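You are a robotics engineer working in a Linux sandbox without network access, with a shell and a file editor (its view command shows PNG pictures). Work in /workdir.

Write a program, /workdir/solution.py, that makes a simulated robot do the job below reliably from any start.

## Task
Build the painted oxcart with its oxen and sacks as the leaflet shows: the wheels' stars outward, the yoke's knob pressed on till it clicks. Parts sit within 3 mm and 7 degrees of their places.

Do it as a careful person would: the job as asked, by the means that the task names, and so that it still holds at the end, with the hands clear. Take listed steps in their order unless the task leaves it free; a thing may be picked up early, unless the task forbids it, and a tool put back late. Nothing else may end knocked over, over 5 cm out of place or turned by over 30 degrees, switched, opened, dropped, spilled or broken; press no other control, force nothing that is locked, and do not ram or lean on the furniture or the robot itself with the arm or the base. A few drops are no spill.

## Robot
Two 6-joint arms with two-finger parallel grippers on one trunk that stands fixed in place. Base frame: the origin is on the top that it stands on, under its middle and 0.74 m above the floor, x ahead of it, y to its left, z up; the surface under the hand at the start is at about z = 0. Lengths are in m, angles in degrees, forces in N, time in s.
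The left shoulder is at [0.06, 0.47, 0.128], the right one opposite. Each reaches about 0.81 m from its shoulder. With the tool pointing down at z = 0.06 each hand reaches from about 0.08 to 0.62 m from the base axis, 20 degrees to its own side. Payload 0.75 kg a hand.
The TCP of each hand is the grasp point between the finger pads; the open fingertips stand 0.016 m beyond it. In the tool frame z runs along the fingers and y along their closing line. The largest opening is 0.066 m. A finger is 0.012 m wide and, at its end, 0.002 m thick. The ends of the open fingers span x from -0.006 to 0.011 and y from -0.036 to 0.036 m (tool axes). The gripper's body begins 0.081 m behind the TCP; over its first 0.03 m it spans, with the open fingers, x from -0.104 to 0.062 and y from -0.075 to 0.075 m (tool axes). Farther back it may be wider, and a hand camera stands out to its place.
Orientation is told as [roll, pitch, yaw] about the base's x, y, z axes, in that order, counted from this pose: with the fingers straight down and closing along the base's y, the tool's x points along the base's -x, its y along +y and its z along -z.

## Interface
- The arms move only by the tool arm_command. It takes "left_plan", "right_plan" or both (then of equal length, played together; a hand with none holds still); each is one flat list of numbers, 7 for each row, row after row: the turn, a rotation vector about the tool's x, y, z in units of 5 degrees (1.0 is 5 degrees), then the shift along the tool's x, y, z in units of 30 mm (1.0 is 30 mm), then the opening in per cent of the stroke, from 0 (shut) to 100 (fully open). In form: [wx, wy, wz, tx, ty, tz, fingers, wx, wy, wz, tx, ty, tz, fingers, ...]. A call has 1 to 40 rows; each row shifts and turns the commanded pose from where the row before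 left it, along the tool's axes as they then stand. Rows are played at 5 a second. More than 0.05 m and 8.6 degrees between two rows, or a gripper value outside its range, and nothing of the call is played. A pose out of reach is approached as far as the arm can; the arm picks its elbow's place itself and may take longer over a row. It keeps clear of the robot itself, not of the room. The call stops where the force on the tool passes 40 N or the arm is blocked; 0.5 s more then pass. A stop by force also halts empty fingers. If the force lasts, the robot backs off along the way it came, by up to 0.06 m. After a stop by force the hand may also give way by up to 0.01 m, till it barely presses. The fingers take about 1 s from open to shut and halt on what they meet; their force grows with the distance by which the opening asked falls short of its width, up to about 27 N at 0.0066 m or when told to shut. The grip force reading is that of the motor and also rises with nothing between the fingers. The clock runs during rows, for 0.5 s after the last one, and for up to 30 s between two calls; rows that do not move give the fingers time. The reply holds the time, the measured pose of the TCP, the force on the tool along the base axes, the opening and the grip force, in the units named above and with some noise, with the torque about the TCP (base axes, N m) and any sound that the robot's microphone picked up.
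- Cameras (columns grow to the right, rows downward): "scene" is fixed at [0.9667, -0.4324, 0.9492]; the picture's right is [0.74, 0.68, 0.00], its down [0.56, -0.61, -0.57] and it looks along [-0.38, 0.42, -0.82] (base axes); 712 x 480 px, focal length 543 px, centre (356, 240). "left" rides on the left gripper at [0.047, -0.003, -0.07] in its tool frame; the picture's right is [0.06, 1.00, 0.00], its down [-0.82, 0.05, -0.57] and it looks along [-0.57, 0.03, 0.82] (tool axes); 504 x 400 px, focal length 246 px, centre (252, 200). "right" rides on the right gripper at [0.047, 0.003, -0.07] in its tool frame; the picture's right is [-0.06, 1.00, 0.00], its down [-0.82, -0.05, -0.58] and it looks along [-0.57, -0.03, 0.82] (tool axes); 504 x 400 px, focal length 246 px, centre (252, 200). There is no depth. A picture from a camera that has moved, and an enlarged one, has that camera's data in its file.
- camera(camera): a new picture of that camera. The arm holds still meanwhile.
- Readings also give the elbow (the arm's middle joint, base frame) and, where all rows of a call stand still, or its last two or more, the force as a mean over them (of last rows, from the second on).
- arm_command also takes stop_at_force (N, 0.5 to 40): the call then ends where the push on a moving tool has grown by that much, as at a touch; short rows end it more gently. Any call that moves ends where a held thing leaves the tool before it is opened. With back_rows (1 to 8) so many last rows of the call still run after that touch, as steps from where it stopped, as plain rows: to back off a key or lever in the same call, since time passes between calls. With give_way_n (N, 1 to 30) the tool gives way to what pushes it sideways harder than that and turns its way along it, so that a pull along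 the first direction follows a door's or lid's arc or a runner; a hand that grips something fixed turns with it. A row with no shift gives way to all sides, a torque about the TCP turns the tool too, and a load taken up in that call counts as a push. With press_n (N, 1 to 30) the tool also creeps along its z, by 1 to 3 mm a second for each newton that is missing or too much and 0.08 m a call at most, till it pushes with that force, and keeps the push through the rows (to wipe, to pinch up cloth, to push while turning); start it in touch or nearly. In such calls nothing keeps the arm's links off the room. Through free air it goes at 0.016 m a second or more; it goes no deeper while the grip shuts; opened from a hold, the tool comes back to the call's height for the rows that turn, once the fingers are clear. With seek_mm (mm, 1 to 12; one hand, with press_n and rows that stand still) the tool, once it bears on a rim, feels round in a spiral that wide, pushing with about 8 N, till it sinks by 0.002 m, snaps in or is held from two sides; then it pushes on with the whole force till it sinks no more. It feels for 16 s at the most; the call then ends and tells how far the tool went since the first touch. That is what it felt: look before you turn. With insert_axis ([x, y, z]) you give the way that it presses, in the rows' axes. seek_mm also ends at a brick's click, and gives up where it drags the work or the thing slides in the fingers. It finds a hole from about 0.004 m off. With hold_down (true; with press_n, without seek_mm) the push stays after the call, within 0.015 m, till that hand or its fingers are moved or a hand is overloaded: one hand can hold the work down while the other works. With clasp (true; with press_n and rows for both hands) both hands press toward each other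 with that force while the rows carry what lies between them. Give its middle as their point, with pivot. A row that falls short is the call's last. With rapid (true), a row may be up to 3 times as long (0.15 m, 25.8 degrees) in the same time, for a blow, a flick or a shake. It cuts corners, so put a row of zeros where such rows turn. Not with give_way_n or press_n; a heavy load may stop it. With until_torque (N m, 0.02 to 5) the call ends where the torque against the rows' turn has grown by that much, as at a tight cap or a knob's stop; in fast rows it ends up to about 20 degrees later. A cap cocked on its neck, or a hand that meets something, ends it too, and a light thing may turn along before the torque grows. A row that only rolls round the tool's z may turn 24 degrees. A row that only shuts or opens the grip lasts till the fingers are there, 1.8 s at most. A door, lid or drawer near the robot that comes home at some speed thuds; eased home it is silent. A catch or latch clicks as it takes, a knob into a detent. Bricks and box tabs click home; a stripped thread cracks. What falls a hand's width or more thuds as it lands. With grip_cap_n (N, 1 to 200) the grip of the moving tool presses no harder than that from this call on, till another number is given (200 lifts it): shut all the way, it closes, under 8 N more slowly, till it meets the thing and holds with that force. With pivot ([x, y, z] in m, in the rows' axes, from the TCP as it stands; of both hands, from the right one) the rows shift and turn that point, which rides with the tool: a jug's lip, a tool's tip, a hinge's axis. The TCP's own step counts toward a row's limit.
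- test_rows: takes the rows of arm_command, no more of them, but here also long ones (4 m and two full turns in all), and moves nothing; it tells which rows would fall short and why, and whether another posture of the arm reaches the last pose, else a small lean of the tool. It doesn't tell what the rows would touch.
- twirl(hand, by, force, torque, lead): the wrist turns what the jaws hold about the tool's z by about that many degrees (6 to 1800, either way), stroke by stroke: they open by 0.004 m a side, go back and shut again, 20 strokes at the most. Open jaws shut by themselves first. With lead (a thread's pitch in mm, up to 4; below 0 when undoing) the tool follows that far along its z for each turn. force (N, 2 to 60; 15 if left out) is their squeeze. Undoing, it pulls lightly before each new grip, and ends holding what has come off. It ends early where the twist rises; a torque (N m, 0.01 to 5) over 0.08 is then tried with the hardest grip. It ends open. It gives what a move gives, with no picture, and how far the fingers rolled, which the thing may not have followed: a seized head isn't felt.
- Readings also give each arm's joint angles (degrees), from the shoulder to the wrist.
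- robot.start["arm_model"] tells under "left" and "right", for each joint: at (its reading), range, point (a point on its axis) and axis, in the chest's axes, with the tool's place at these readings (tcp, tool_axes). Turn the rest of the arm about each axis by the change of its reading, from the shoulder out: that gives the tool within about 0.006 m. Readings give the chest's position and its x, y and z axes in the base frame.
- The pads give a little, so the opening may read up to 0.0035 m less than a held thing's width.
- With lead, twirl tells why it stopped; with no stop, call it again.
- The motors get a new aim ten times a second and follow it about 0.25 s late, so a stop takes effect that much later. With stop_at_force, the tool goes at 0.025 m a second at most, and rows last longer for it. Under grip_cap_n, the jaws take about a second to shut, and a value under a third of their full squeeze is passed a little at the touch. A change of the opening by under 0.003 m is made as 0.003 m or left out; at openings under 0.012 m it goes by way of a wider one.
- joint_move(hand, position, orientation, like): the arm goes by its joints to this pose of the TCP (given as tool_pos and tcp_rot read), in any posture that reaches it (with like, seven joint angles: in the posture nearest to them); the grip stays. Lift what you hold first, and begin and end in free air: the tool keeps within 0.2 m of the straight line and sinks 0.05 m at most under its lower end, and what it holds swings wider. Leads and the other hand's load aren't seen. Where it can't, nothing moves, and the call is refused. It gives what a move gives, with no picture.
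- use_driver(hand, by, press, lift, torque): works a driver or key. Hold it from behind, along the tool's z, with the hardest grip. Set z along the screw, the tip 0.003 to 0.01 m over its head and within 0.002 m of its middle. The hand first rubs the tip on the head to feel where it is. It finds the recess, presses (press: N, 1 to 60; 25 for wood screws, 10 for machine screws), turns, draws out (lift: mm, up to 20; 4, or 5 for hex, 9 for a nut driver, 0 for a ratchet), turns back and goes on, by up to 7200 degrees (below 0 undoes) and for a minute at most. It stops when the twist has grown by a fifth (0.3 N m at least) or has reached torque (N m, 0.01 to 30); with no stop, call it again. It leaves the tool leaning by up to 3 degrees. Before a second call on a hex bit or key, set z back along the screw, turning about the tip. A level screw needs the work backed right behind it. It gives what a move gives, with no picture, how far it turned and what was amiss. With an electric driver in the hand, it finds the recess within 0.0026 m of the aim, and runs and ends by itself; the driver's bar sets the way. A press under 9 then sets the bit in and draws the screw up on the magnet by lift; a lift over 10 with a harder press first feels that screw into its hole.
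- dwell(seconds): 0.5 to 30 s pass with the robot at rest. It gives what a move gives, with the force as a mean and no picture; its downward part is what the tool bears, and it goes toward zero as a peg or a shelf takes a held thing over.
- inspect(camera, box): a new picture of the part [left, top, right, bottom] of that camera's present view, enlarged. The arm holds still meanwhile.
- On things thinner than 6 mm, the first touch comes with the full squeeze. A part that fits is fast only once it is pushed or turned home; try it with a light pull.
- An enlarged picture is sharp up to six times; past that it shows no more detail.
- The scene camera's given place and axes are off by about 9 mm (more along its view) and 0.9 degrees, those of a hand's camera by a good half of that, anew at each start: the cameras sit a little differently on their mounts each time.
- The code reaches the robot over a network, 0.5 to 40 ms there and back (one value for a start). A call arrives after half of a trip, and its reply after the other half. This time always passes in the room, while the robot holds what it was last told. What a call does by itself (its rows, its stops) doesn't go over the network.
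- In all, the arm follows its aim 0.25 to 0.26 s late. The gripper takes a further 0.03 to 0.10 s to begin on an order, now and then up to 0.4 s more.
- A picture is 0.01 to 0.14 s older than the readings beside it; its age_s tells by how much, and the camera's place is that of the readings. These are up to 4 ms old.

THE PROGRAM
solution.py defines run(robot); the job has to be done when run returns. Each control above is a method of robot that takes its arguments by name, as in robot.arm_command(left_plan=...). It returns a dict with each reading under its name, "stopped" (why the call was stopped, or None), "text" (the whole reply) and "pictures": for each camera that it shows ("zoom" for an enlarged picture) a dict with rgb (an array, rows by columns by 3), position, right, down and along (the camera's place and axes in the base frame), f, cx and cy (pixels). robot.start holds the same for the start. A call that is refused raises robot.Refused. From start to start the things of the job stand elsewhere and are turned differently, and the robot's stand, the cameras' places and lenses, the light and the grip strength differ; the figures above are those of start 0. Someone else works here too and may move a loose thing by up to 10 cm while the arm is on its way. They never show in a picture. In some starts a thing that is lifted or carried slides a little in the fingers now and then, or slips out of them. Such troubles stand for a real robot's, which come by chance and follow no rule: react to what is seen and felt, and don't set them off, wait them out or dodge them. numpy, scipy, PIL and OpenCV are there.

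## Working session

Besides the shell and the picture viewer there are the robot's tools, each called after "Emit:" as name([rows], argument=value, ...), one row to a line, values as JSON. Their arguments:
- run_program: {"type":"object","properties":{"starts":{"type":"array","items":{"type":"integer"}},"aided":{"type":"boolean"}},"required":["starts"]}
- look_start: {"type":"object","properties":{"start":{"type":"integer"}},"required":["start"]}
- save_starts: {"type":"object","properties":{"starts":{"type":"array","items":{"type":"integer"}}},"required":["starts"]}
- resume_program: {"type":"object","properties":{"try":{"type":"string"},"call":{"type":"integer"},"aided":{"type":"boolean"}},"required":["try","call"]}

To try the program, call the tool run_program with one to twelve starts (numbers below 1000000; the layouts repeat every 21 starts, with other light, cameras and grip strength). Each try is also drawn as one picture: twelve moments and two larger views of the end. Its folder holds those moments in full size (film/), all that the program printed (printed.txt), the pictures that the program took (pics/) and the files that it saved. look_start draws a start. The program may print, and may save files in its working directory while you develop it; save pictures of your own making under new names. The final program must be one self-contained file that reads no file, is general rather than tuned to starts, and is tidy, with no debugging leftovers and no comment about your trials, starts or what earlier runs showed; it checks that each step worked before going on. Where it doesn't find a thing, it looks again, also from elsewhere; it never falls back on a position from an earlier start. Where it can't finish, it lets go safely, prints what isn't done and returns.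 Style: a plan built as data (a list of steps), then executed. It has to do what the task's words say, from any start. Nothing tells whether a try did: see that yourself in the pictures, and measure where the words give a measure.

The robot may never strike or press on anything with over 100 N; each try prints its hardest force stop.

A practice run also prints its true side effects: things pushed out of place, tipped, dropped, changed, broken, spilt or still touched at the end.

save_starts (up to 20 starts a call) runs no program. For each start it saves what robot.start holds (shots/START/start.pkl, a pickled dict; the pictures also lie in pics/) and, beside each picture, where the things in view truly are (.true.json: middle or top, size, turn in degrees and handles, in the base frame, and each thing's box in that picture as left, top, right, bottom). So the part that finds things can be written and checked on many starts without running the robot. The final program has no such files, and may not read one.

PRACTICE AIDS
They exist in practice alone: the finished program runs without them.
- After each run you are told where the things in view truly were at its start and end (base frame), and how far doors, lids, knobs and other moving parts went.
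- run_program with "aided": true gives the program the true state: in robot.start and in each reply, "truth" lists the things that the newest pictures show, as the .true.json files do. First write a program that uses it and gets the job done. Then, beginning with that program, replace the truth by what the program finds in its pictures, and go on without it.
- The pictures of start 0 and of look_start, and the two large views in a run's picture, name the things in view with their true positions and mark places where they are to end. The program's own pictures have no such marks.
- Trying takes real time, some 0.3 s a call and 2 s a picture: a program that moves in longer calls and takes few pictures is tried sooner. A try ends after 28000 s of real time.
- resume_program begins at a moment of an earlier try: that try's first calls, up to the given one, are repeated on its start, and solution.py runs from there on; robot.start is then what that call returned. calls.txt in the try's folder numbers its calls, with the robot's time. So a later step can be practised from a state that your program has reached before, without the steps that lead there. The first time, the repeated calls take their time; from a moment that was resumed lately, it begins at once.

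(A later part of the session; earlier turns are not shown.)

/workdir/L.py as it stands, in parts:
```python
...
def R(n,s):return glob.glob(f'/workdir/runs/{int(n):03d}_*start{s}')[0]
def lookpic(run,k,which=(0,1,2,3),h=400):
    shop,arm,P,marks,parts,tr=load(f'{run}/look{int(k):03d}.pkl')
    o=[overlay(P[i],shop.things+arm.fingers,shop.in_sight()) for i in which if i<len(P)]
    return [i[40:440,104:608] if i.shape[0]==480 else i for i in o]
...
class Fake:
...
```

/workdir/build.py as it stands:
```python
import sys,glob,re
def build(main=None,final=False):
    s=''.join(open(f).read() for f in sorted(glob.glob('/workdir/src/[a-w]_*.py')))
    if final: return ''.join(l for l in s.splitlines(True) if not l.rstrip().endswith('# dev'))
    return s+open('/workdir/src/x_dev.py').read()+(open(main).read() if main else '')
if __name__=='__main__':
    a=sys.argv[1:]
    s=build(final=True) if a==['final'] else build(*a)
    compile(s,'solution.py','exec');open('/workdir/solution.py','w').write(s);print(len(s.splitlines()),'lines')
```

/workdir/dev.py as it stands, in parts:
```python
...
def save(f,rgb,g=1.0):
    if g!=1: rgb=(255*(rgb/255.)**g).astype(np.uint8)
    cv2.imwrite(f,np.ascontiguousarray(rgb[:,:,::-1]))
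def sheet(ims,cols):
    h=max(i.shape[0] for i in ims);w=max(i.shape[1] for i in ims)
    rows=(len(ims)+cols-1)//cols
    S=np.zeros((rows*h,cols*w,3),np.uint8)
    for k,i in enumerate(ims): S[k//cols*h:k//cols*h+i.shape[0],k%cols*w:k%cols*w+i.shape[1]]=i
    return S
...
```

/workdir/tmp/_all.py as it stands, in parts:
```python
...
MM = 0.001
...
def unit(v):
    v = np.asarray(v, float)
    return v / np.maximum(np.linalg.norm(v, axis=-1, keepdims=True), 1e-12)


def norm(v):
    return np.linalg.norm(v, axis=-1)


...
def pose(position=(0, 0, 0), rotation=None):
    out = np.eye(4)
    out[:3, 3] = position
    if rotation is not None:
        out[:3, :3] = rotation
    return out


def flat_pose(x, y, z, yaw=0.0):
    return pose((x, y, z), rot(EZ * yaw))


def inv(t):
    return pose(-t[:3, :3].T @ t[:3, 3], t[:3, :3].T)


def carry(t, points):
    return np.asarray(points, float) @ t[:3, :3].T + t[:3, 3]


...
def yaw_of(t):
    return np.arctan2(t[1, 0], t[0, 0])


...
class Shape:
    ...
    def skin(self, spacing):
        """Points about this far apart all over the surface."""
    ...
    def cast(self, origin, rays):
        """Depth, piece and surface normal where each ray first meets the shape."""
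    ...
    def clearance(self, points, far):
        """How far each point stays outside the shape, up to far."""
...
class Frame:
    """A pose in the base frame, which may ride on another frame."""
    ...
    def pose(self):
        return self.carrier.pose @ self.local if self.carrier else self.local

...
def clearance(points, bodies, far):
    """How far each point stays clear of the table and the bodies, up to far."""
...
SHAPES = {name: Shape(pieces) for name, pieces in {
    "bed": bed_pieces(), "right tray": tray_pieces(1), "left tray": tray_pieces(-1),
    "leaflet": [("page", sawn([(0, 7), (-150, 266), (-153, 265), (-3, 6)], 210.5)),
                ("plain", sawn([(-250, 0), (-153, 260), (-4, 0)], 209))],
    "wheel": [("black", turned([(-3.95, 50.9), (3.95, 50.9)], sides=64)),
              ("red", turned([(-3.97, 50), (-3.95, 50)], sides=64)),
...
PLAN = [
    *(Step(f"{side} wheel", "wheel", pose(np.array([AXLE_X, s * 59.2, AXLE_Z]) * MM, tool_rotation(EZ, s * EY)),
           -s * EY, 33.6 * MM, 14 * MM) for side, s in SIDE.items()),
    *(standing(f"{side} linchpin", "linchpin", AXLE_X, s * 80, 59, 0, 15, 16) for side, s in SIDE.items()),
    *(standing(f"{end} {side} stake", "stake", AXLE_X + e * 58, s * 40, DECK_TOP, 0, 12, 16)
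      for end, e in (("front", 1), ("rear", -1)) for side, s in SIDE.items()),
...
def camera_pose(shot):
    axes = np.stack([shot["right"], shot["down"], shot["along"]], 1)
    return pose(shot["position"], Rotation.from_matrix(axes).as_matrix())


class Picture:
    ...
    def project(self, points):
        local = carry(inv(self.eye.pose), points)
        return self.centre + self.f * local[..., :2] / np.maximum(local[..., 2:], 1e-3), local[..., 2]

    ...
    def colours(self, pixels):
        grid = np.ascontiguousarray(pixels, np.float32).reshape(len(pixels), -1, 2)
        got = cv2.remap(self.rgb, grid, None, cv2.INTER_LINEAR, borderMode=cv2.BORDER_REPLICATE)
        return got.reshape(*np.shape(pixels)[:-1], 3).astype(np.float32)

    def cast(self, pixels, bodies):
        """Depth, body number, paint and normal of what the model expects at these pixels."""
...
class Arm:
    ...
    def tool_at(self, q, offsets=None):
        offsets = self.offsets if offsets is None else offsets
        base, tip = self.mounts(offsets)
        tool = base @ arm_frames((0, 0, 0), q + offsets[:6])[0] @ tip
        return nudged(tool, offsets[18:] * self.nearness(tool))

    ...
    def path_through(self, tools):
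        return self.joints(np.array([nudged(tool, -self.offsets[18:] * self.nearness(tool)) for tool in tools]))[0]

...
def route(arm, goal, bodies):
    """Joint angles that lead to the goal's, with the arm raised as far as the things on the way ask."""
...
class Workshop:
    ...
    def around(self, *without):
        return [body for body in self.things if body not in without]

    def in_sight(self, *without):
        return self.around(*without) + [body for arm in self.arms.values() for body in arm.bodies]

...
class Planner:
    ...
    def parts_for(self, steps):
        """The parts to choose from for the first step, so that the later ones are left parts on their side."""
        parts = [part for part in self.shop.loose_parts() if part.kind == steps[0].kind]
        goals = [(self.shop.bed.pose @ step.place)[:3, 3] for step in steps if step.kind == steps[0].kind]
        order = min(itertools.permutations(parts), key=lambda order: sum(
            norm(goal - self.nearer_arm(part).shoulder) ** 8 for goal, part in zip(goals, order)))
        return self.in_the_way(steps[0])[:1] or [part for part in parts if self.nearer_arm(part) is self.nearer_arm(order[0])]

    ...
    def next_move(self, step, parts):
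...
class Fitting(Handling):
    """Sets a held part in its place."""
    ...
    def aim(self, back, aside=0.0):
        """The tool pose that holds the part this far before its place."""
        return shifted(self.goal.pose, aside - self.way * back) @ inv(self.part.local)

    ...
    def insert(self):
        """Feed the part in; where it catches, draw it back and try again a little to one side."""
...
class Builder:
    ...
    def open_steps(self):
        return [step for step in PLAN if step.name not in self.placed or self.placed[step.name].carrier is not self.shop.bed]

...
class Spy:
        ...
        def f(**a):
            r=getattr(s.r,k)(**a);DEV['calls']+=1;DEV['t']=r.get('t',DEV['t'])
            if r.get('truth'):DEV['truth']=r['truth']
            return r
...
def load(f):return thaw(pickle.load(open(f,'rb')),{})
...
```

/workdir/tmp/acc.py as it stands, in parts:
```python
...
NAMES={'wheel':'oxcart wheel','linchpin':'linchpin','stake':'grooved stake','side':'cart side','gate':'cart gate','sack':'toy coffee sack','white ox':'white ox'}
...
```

View /workdir/tmp/m1.png

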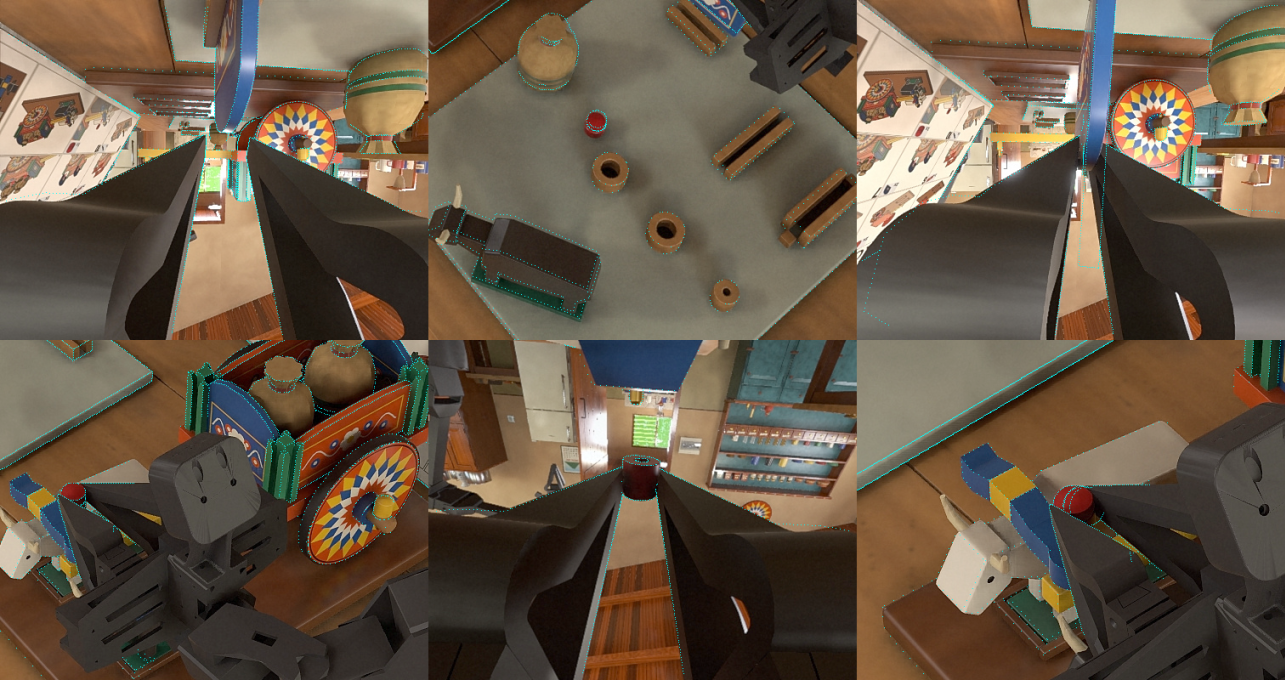

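```bash
cd /workdir && for s in 4 7 17; do echo == $s; awk '/STEP GET white ox/{f=1} /STEP GET yoke|ox HAND/{f=0} f' runs/015_start$s/out.txt | grep -E "STEP|grasp|in hand|left at" | sed 's/  */ /g; s/\[ /[/g' | cut -c1-150; done; cat > tmp/q.py <<'E'
from L import *
ims=lookpic(R(15,17),131,[0,1])+lookpic(R(15,7),135,[0])+lookpic(R(15,7),135,[1])+lookpic(R(15,4),162,[2])+lookpic(R(15,4),163,[2])
save('tmp/m1.png',cv2.resize(sheet(ims,3),None,fx=.85,fy=.85,interpolation=cv2.INTER_AREA))
E
./py tmp/q.py
```

```text
== 4
[1157 1156] STEP GET white ox R 2.77 z [0.51 0.13 -0.85] x [-0.85 0.19 -0.49]
[1171 1177] grasp miss [0.02 0.73 0.77] width 27.2 27.0
[1176 1181] in hand [-1.42 0.33 0.12 0.29 1.26 2.01]
[1176 1181] STEP PUT white ox R 1.19 z [0.51 0.11 -0.85] x [-0.85 0.18 -0.49]
[1196 1200] try 1 2.37 [1.18 -1.41 -0. ] [-1.44 0.22 -0.7 ] in hand [2.29 0.77 -0.72 0.59 -2.31 -0.41]
[1204 1206] left at [-0.44 -0.15 0.1 0.62 -1.27 2.37]
[1207 1206] STEP GET black ox STOP black ox L 5.73 z [-0.44 0.25 -0.86] x [-0.63 0.6 0.5 ]
[1222 1232] grasp miss [-0.13 1.07 3.6 ] width 27.1 27.0
[1227 1235] in hand [-0.61 -0.35 0.01 -0.53 0.53 3.89]
[1227 1235] STEP PUT black ox STOP black ox L 5.11 z [-0.45 0.25 -0.86] x [-0.63 0.6 0.5 ]
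[1243 1251] try 1 -0.52 [1.08 -1.29 -0. ] [-0.16 -0.13 0.15] in hand [0.49 -0.24 0.04 -0.52 -0.49 1.58]
[1251 1258] left at [-0.82 0. -0.34 1.51 -1.82 -1.47]
[1254 1258] STEP GET black ox L 1.73 z [0.31 -0.31 -0.9 ] x [-0.94 0.02 -0.33]
[1264 1274] grasp miss [0.04 -0.24 -0.38] width 27.7 27.0
[1269 1278] in hand [2.41 -0.15 0.35 -1.47 -2.31 -0.31]
[1269 1278] STEP PUT black ox L 1.05 z [0.31 -0.27 -0.91] x [-0.94 0.01 -0.33]
[1284 1292] try 1 0.26 [0.21 -1.86 -0. ] [-0.44 -0.71 0.16] in hand [-1.12 -0.05 -0.34 -0.16 1.21 -1.16]
[1292 1298] left at [-10.36 -0.96 0.1 0.61 -1.13 2.65]
[1299 1306] STEP GET black ox L 1.82 z [0.31 -0.31 -0.9 ] x [-0.94 0.02 -0.33]
[1313 1325] grasp miss [0.52 0.42 -0.1 ] width 27.2 27.0
[1315 1325] in hand [1.72 0.23 0.05 1.05 -1.42 -0.37]
[1315 1325] STEP PUT black ox L 1.03 z [0.32 -0.28 -0.91] x [-0.94 0.02 -0.33]
[1321 1325] try 1 0.15 [0.34 -3.18 -0. ] [-0.04 -1.03 -0.75] in hand [-0.1 0. 0.01 0.02 0.22 -0.22]
[1329 1333] left at [-10.85 -1.37 -0.98 2.1 -2.09 2.9 ]
[1336 1341] STEP GET black ox L 1.81 z [0.31 -0.31 -0.9 ] x [-0.94 0.02 -0.33]
[1349 1358] grasp miss [0.34 0.56 0.05] width 27.4 27.0
[1351 1358] in hand [0.91 0.3 0.01 2.55 -0.61 0.3 ]
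[1351 1358] STEP PUT black ox L 1.03 z [0.32 -0.3 -0.9 ] x [-0.94 0.02 -0.34]
[1357 1358] try 1 0.39 [1.14 -4.46 -0. ] [-0.59 -1.13 -1.19] in hand [-0.1 -0.1 0.19 -0.15 0.24 -0.24]
[1365 1366] left at [-11.63 -1.2 -0.98 1.83 -3.71 2.98]
[1372 1374] STEP GET black ox L 1.81 z [0.31 -0.31 -0.9 ] x [-0.94 0.02 -0.33]
[1383 1390] grasp miss [0.49 0.21 0.27] width 27.3 27.0
[1388 1393] in hand [1.99 0.56 -0.5 3.22 -1.43 1.61]
[1388 1393] STEP PUT black ox L 1.04 z [0.32 -0.28 -0.9 ] x [-0.94 0.02 -0.34]
[1407 1406] try 1 2.53 [-1. -1.22 0. ] [-1.28 3.44 -2.03] in hand [0.93 4.21 0.82 4.2 -0.94 -0.69]
[1415 1412] left at [-11.61 3.67 -1.72 -1.33 -1.48 5.65]
[1422 1420] STEP GET black ox L 1.9 z [0.31 -0.31 -0.9 ] x [-0.94 0.02 -0.33]
[1436 1438] grasp miss [1.11 1.34 0.41] width 27.3 27.0
[1438 1438] in hand [1.91 0.59 0.33 1.64 -1.45 1.3 ]
[1438 1438] STEP PUT black ox L 1.03 z [0.32 -0.28 -0.9 ] x [-0.94 0.01 -0.34]
[1450 1445] try 1 3.4 [-2.7 -1.57 0.01] [-0.47 2.61 -1.55] in hand [1.03 2.87 0.18 3.04 -1.03 -0.54]
[1461 1454] try 2 3.67 [-0.22 -0.54 0. ] [-0.6 2.27 -0.05] in hand [1.44 5.29 -0.09 5.53 -1.42 -0.95]
[1473 1463] try 3 0.46 [1.16 -0.85 -0. ] [-0.33 -0.57 0.02] in hand [1.68 4.86 -0.37 5.08 -1.64 -0.97]
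[1481 1469] left at [0.76 -0.48 -0.25 0.83 -0.4 0.4 ]
== 7
[1004 978] STEP GET white ox R 5.29 z [0.49 0.12 -0.86] x [-0.87 0.06 -0.49]
[1014 995] grasp miss [0.27 0.19 0.34] width 27.1 27.0
[1019 998] in hand [4.32 0.46 0.08 0.74 -3.73 -0.59]
[1019 998] STEP PUT white ox R 1.27 z [0.5 0.2 -0.84] x [-0.87 0.06 -0.5 ]
[1039 1016] try 1 0.91 [0.16 0.72 0. ] [-0.19 0.07 -0.2 ] in hand [-0.11 0.79 0.24 0.06 0.33 0.17]
[1047 1022] left at [-0.85 -0.07 -0.17 0.86 0.05 1.01]
[1050 1022] STEP GET black ox STOP black ox L 5.41 z [-0.64 0. -0.77] x [-0.77 0. 0.64]
[1063 1047] grasp miss [0.12 0.42 0.55] width 27.1 27.0
[1068 1051] in hand [0.05 0.04 0.04 0.43 0.12 1.38]
[1068 1051] STEP PUT black ox STOP black ox L 4.62 z [-0.64 0. -0.77] x [-0.77 -0. 0.64]
== 17
[977 915] STEP GET white ox R 2.03 z [0.51 0.23 -0.83] x [-0.86 0.16 -0.49]
[988 939] grasp miss [-0.29 0.07 -0.25] width 27.4 27.0
[993 942] in hand [-2.33 0.19 -0.01 -1.27 2.26 -1.38]
[993 942] STEP PUT white ox R 3.07 z [0.52 0.19 -0.83] x [-0.86 0.16 -0.49]
[1012 959] try 1 1.51 [1. 1.34 0. ] [0.01 -0.15 0.09] in hand [-1.85 3.01 0.65 3.17 2.2 1.71]
[1020 966] left at [-0.64 0.27 -0.28 -0.91 0.04 0.69]
[1024 966] STEP GET black ox L 1.88 z [0.49 -0.21 -0.85] x [-0.87 -0.05 -0.49]
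[1035 987] grasp miss [0.01 -0.1 0.49] width 27.0 27.0
[1040 990] in hand [0.28 -0.13 -0.17 -0.41 -0.42 -0.19]
[1040 990] STEP PUT black ox L 1.08 z [0.48 -0.21 -0.85] x [-0.87 -0.04 -0.49]
[1052 999] STEP GET black ox L 4.26 z [0.11 -0.97 -0.21] x [-0.99 -0.1 -0.04]
[1063 1017] grasp miss [-0.27 0.09 -0.58] width 41.4 41.0
[1068 1020] in hand [-0.66 -0.31 -0.78 -0.24 0.21 -2.36]
[1068 1020] STEP PUT black ox L 4.11 z [0.1 -0.98 -0.19] x [-0.99 -0.1 -0.05]
[1089 1042] try 1 2.4 [0.31 0.52 0. ] [-0.14 0.42 -0.18] in hand [-0.35 -0.23 -0.14 0.24 0.5 -0.44]
[1097 1048] left at [-0.09 0.25 -0.36 -0.06 0.77 1.19]
```

View /workdir/tmp/m1.png

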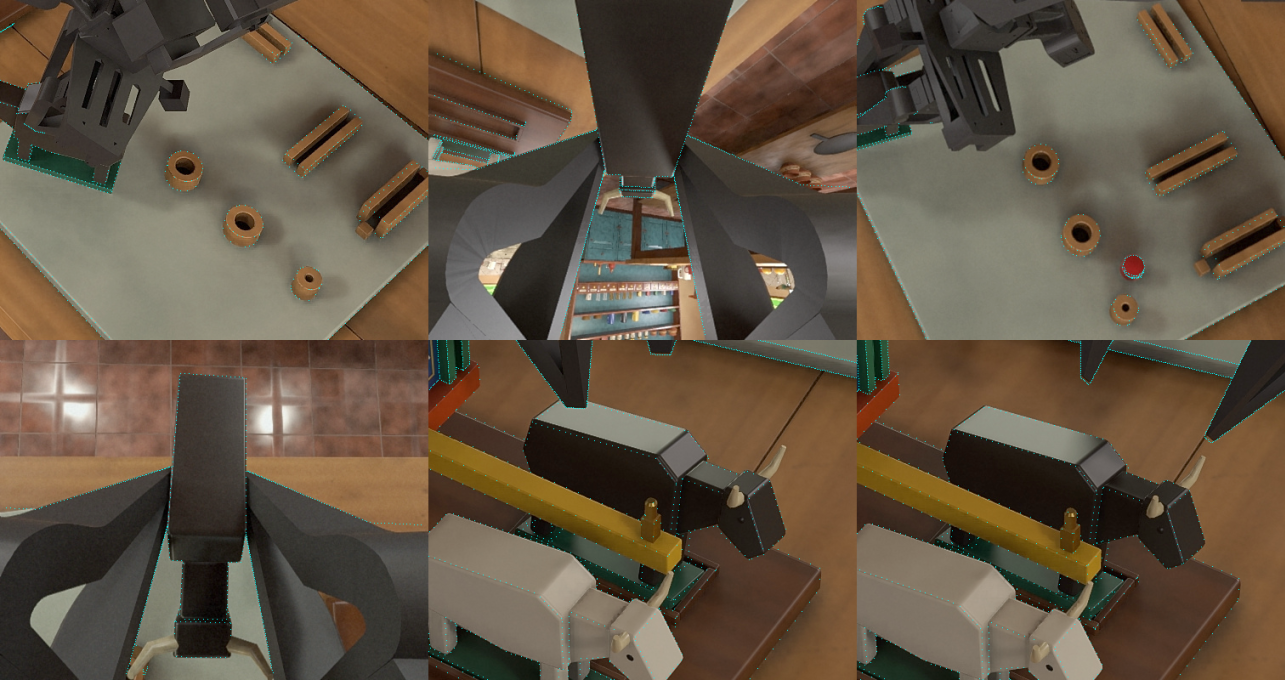

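```bash
cd /workdir && grep -H -B30 "HEARD.*left the tool" runs/01[1-5]*/out.txt | grep -E "STEP|HEARD" | cut -c1-150; awk '$1>=1066 && $1<=1071' runs/015_start7/trace.txt | cut -c1-120; awk '$1>=1038 && $1<=1043' runs/015_start17/trace.txt | cut -c1-120;cat > tmp/q.py <<'E'
from L import *
for s,c in ((7,1068),(17,1040)):
    shop,b=load(R(15,s)+f'/at{c}.pkl');pl=b.planner;st=b.open_steps()
    m=pl.next_move(st[0],pl.parts_for(st));arm=m.arm;f=Fitting(shop,m)
    path=route(arm,arm.path_through([f.aim(m.step.depth+m.step.lead)])[0],shop.around(arm.held))
    P=[arm.tool_at(q)@m.part.local for q in path]
    print(s,len(path),[(carry(p,m.part.shape.middle)*1000).round().astype(int).tolist()+[int(1000*clearance(carry(p,m.part.shape.skin(.005)),shop.around(m.part),.2).min())] for p in P[:16:2]])
shop,b=load(R(15,17)+f'/at1052.pkl');print([x.middle for x in shop.things if x.kind=='black ox'])
# table edge from top-down maps
ims=[]
for n in (0,3,7,9,13,17):
    p=Fake(n).start['pictures']['scene'];P=Picture(p,Frame(camera_pose(p)))
    g=np.stack(np.meshgrid(np.arange(.9,-.9,-.005),np.arange(1.0,0,-.005))[::-1]+(np.zeros((200,360)),),-1)
    im=P.colours(P.project(g)[0]).astype(np.uint8);im[::20,::4]=255;im[::4,::20]=255;ims.append(im)
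save('tmp/m1.png',sheet(ims,3))
E
./py tmp/q.py
```

```text
runs/011_start7/out.txt-[1536 1405] STEP white ox white ox white ox right 2.82 z [ 0.2   0.78 -0.59] x [-0.98  0.15 -0.13]
runs/011_start7/out.txt:[1595 1456] HEARD stopped in row 4 (right hand): the held thing left the tool; the commanded pose is now the measured one []
runs/015_start17/out.txt-[977 915] STEP GET white ox  R 2.03 z [ 0.51  0.23 -0.83] x [-0.86  0.16 -0.49]
runs/015_start17/out.txt-[993 942] STEP PUT white ox  R 3.07 z [ 0.52  0.19 -0.83] x [-0.86  0.16 -0.49]
runs/015_start17/out.txt-[1024 966] STEP GET black ox  L 1.88 z [ 0.49 -0.21 -0.85] x [-0.87 -0.05 -0.49]
runs/015_start17/out.txt-[1040 990] STEP PUT black ox  L 1.08 z [ 0.48 -0.21 -0.85] x [-0.87 -0.04 -0.49]
runs/015_start17/out.txt:[1041 994] HEARD stopped in row 10 (left hand): the held thing left the tool; the commanded pose is now the measured one []
runs/015_start7/out.txt-[1004 978] STEP GET white ox  R 5.29 z [ 0.49  0.12 -0.86] x [-0.87  0.06 -0.49]
runs/015_start7/out.txt-[1019 998] STEP PUT white ox  R 1.27 z [ 0.5   0.2  -0.84] x [-0.87  0.06 -0.5 ]
runs/015_start7/out.txt-[1050 1022] STEP GET black ox STOP black ox L 5.41 z [-0.64  0.   -0.77] x [-0.77  0.    0.64]
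runs/015_start7/out.txt-[1068 1051] STEP PUT black ox STOP black ox L 4.62 z [-0.64  0.   -0.77] x [-0.77 -0.    0.64]
runs/015_start7/out.txt:[1069 1054] HEARD stopped in row 4 (left hand): the held thing left the tool; the commanded pose is now the measured one ['hea
1066 left [645.35 215.36 108.35] [-29.58  36.7  -23.31  26.36  42.07 143.6 ] w 0.0271 33.2 F [0.2, 0.2, -8.3] b [ 0.24  
1069 left [640.48 219.98 190.29] [-29.62  28.93 -23.04  26.69  43.03 142.07] w 0.0 25.6 F [-14.1, 9.9, -3.3] b [ 0.23  0
1070 left [284.23 526.38 326.46] [ 16.57 -25.35   5.48  -0.95 103.41   2.55] w 0.0 25.4 F [9.6, 2.8, 8.1] b [ 0.23  0.4 
1038 left [613.88 209.97 115.04] [-16.1   34.39 -24.26 -30.61  54.94  56.65] w 0.027 32.7 F [-0.9, 0.6, -8.7] b [-0.16  
1041 left [582.71 134.94 114.96] [-29.24  33.84 -24.73 -11.83  50.9    6.43] w 0.0 25.5 F [-6.5, 4.6, -3.1] b [-0.19  0.
1042 left [272.84 525.37 330.73] [ 17.31 -26.61   5.49  -2.18 104.72   2.05] w 0.0 25.2 F [7.2, 1.7, 6.8] b [-0.19  0.57
7 35 [[642, 215, 111, 59], [641, 216, 162, 94], [629, 241, 154, 87], [615, 265, 148, 80], [599, 287, 142, 71], [583, 309, 138, 63], [565, 329, 135, 50], [546, 348, 132, 37]]
17 18 [[609, 204, 83, 31], [600, 187, 80, 28], [592, 170, 79, 25], [583, 153, 78, 24], [575, 135, 78, 24], [567, 117, 79, 22], [558, 98, 81, 19], [550, 79, 84, 20]]
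[array([0.56, 0.11, 0.02])]
```

View /workdir/tmp/m1.png

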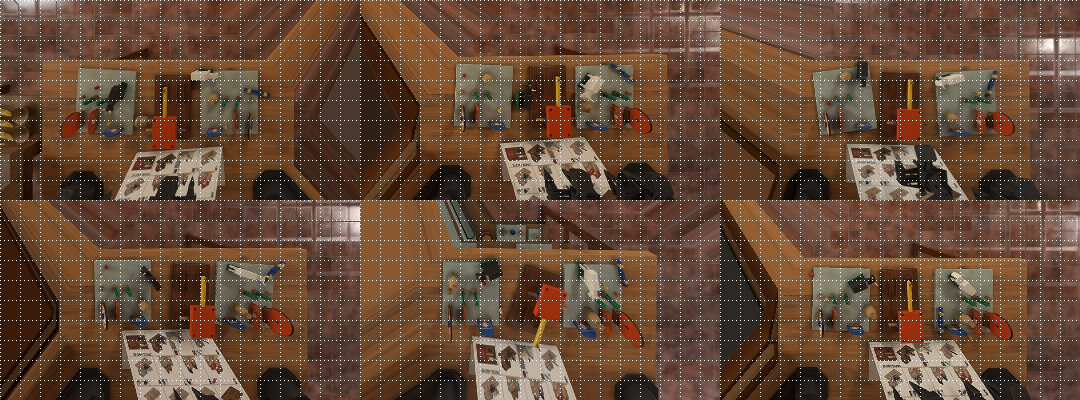

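```bash
cd /workdir
cat > tmp/q.py <<'E'
from L import *
import re
num=lambda s:[float(v) for v in re.findall(r'-?\d+\.?\d*(?:e-?\d+)?',s)]
D={s.name:s for s in PLAN};res={};steps=[]
for f in sorted(glob.glob('runs/015_*/out.txt')):
    st=None
    for l in open(f):
        x=l.split('] ',1)[-1]
        if x.startswith('STEP'):st=[s for n,s in D.items() if x[9:].startswith(n)];st=st[0] if st and 'STOP' not in x else None;F=[]
        elif x.startswith('  feed'):F.append(num(x))
        elif x.startswith('try') and st and st.depth:
            v=num(x);d=st.depth*1000-1;F=np.array(F)
            if len(F)>1 and (F[:,0]>d).any():
                i=np.flatnonzero(F[:,0]>d+.5)[-1:];
                if len(i):i=i[0];a=norm(F[i,1:4]);b=norm(F[min(i+1,len(F)-1),1:4]);res.setdefault(st.kind,[]).append((v[1]>d-4,a,b))
                steps+=[(F[k,0]-F[k+1,0],norm(F[k,1:4]),norm(F[k+1,1:4]),k) for k in range(len(F)-1) if F[k+1,0]>d+1]
            F=[]
for k,v in res.items():print(k,'ok',' '.join('%.1f/%.1f'%x[1:] for x in v if not x[0]),'\n   caught',' '.join('%.1f/%.1f'%x[1:] for x in v if x[0]))
S=np.array(steps)
for k in range(7):print(k,(S[:,3]==k).sum(),np.percentile(S[S[:,3]==k,2],[25,50,75,90]))
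E
./py tmp/q.py
```

```text
wheel ok 0.2/0.7 0.8/2.6 0.7/1.2 0.3/1.0 0.7/2.3 1.1/1.7 1.2/1.8 0.6/0.9 0.9/0.9 0.3/1.0 
   caught 0.6/0.6 0.9/0.9
linchpin ok 0.3/0.4 1.1/0.8 1.8/1.5 0.5/0.1 0.3/0.6 1.4/0.5 0.2/0.3 0.6/0.3 0.4/0.3 0.8/1.0 0.9/0.5 
   caught 1.6/1.6 2.1/2.1 0.4/0.4 0.7/0.3 0.6/1.0 0.4/0.4
stake ok 0.6/0.2 0.3/0.2 0.8/0.1 0.9/0.3 1.0/2.2 0.7/0.3 1.2/1.2 1.0/0.9 1.3/0.9 0.9/0.7 1.1/0.8 1.1/0.3 1.7/0.3 0.6/0.2 1.0/1.1 0.9/0.6 0.3/0.1 0.4/0.3 0.5/1.0 0.7/0.7 
   caught 0.5/0.1 2.2/2.2 2.8/2.8 0.3/0.3 1.6/1.0
side ok 0.6/0.7 1.2/1.5 1.2/1.4 1.9/1.8 1.7/1.0 2.0/2.3 1.2/1.0 0.5/0.6 0.2/0.3 0.9/0.2 1.3/0.2 0.5/0.3 0.5/0.8 0.5/1.0 
   caught 3.1/3.1 1.4/1.6 2.2/1.9 1.0/1.0 1.8/2.4 0.8/0.9
gate ok 1.0/1.2 0.7/0.6 0.4/0.4 0.2/0.9 0.9/1.0 0.3/1.2 0.2/0.6 
   caught 
white ox ok 0.8/0.4 
   caught 0.7/1.1 2.4/2.7
black ox ok 1.6/0.7 0.6/0.6 
   caught 0.6/0.9 1.4/2.2 2.0/1.1
yoke ok 1.1/0.6 1.8/0.8 0.6/1.4 
   caught 6.4/6.4
knob ok 1.5/0.8 0.5/0.4 
   caught 1.4/0.5
0 91 [0.54 0.91 1.45 1.99]
1 82 [0.53 0.83 1.23 1.72]
2 50 [0.44 0.69 1.39 2.09]
3 28 [0.62 0.88 2.22 3.02]
4 10 [0.65 1.3  2.   2.38]
5 5 [1.4  1.69 2.16 2.96]
6 3 [1.16 1.7  2.16 2.43]
```

```bash
cd /workdir && cat > tmp/fin.py <<'E'
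import sys;sys.path.insert(0,'tmp')
from acc import *
for d in sorted(glob.glob(f'runs/{int(sys.argv[1]):03d}_*')):
    shop,pic,tr=load(d+'/end.pkl')[:3]
    if not tr:continue
    B=flat_pose(*tr[0]['centre'][:2],0,yaw_of(shop.bed.pose));o=[]
    for st in PLAN:
        if st.kind in NAMES:
            g=carry(st.place,SHAPES[st.kind].middle)
            c=[((carry(inv(B),t['centre'])-g)*1000,t['tilt']) for t in tr if t['name']==NAMES[st.kind]]
            e,t=min(c,key=lambda x:norm(x[0]));t=abs(t-90) if t>45 and st.kind=='wheel' else t
            if norm(e)>20:o.append(st.name+' -')
            elif norm(e)>1.7 or t>3:o.append(f'{st.name} {e.round(1)} {t}')
    print(d[5:],'; '.join(o))
E
./py tmp/fin.py 15 | cut -c1-400;  grep -h -E "try|left at" runs/015_start7/out.txt | sed -n 22,26p | cut -c1-150
```

```text
015_start1 left linchpin [ 0.5  0.4 -0. ] 5; right side -; front gate -; rear gate -; front sack -; rear sack -; white ox -
015_start10 left wheel -; right wheel -; left linchpin -; right linchpin -; front left stake -; front right stake -; rear left stake -; rear right stake -; left side -; right side -; front gate -; rear gate -; front sack -; rear sack -; white ox -
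015_start17 left linchpin [-1.1 -0.6 -0. ] 4; right linchpin -
015_start4 left linchpin [-0.6 -0.6 -0. ] 4; right linchpin [ 1.  -0.1 -0. ] 4
015_start5 left linchpin -; right linchpin [-0.7  0.5 -0. ] 4; right side [-0.4  1.5  0.7] 0; rear gate -; front sack -; rear sack -; white ox -
015_start7 left linchpin [ 0.6  0.5 -0. ] 5; right linchpin -
[730 698] try 1 50.83 [0.86 1.19 0.  ] [ 0.87  0.04 -0.19] in hand [-1.22 -0.32  0.53 -0.76  1.1  -0.79]
[758 722] try 2 2.52 [-2.03 -2.48 -0.  ] [-2.99 -0.98  0.28] in hand [ 2.17 -0.18 -0.65  1.25 -1.67 -2.08]
[766 728] left at [-3.22  0.54  0.    0.55 -1.62  2.52]
[810 773] try 1 2.36 [-2.54 -1.08 -0.  ] [ 2.54  2.13 -0.87] in hand [ 2.15  1.72  0.25 -2.04 -2.27  0.35]
[818 780] left at [ 0.76  2.1  -0.72 -2.31 -1.    2.06]
```

```bash
cd /workdir && cat > tmp/q.py <<'E'
from L import *
best={}
for s in (4,17):
  for f in sorted(glob.glob(R(15,s)+'/look*.pkl'))[70:115]:
    shop,arm,P,marks,parts,tr=load(f)
    if not parts or parts[0].kind not in('side','gate') or len(P)<3:continue
    b=parts[0];e=carry(inv(b.pose),shop.scene.pose[:3,3]);y=np.sign(e[1])*2.4
    X,Z=np.meshgrid(np.arange(-60,60,.2),np.arange(65,-5,-.2));g=carry(b.pose,np.stack([X,0*X+y,Z],-1)*MM);u=P[2].project(g)[0]
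    vis=(P[2].cast(u[::10,::10].reshape(-1,2),[b]+shop.in_sight(b))[1]==0).sum()*abs(unit(e)[1])
    im=P[2].colours(u).astype(np.uint8);im[25::50,::5]=(0,255,255);im[::5,::50]=(0,255,255)
    if vis>best.get(b.kind,(0,))[0]:best[b.kind]=vis,im
save('tmp/m1.png',np.hstack([v[1] for v in best.values()]))
E
./py tmp/q.py
```

```text
(no output)
```

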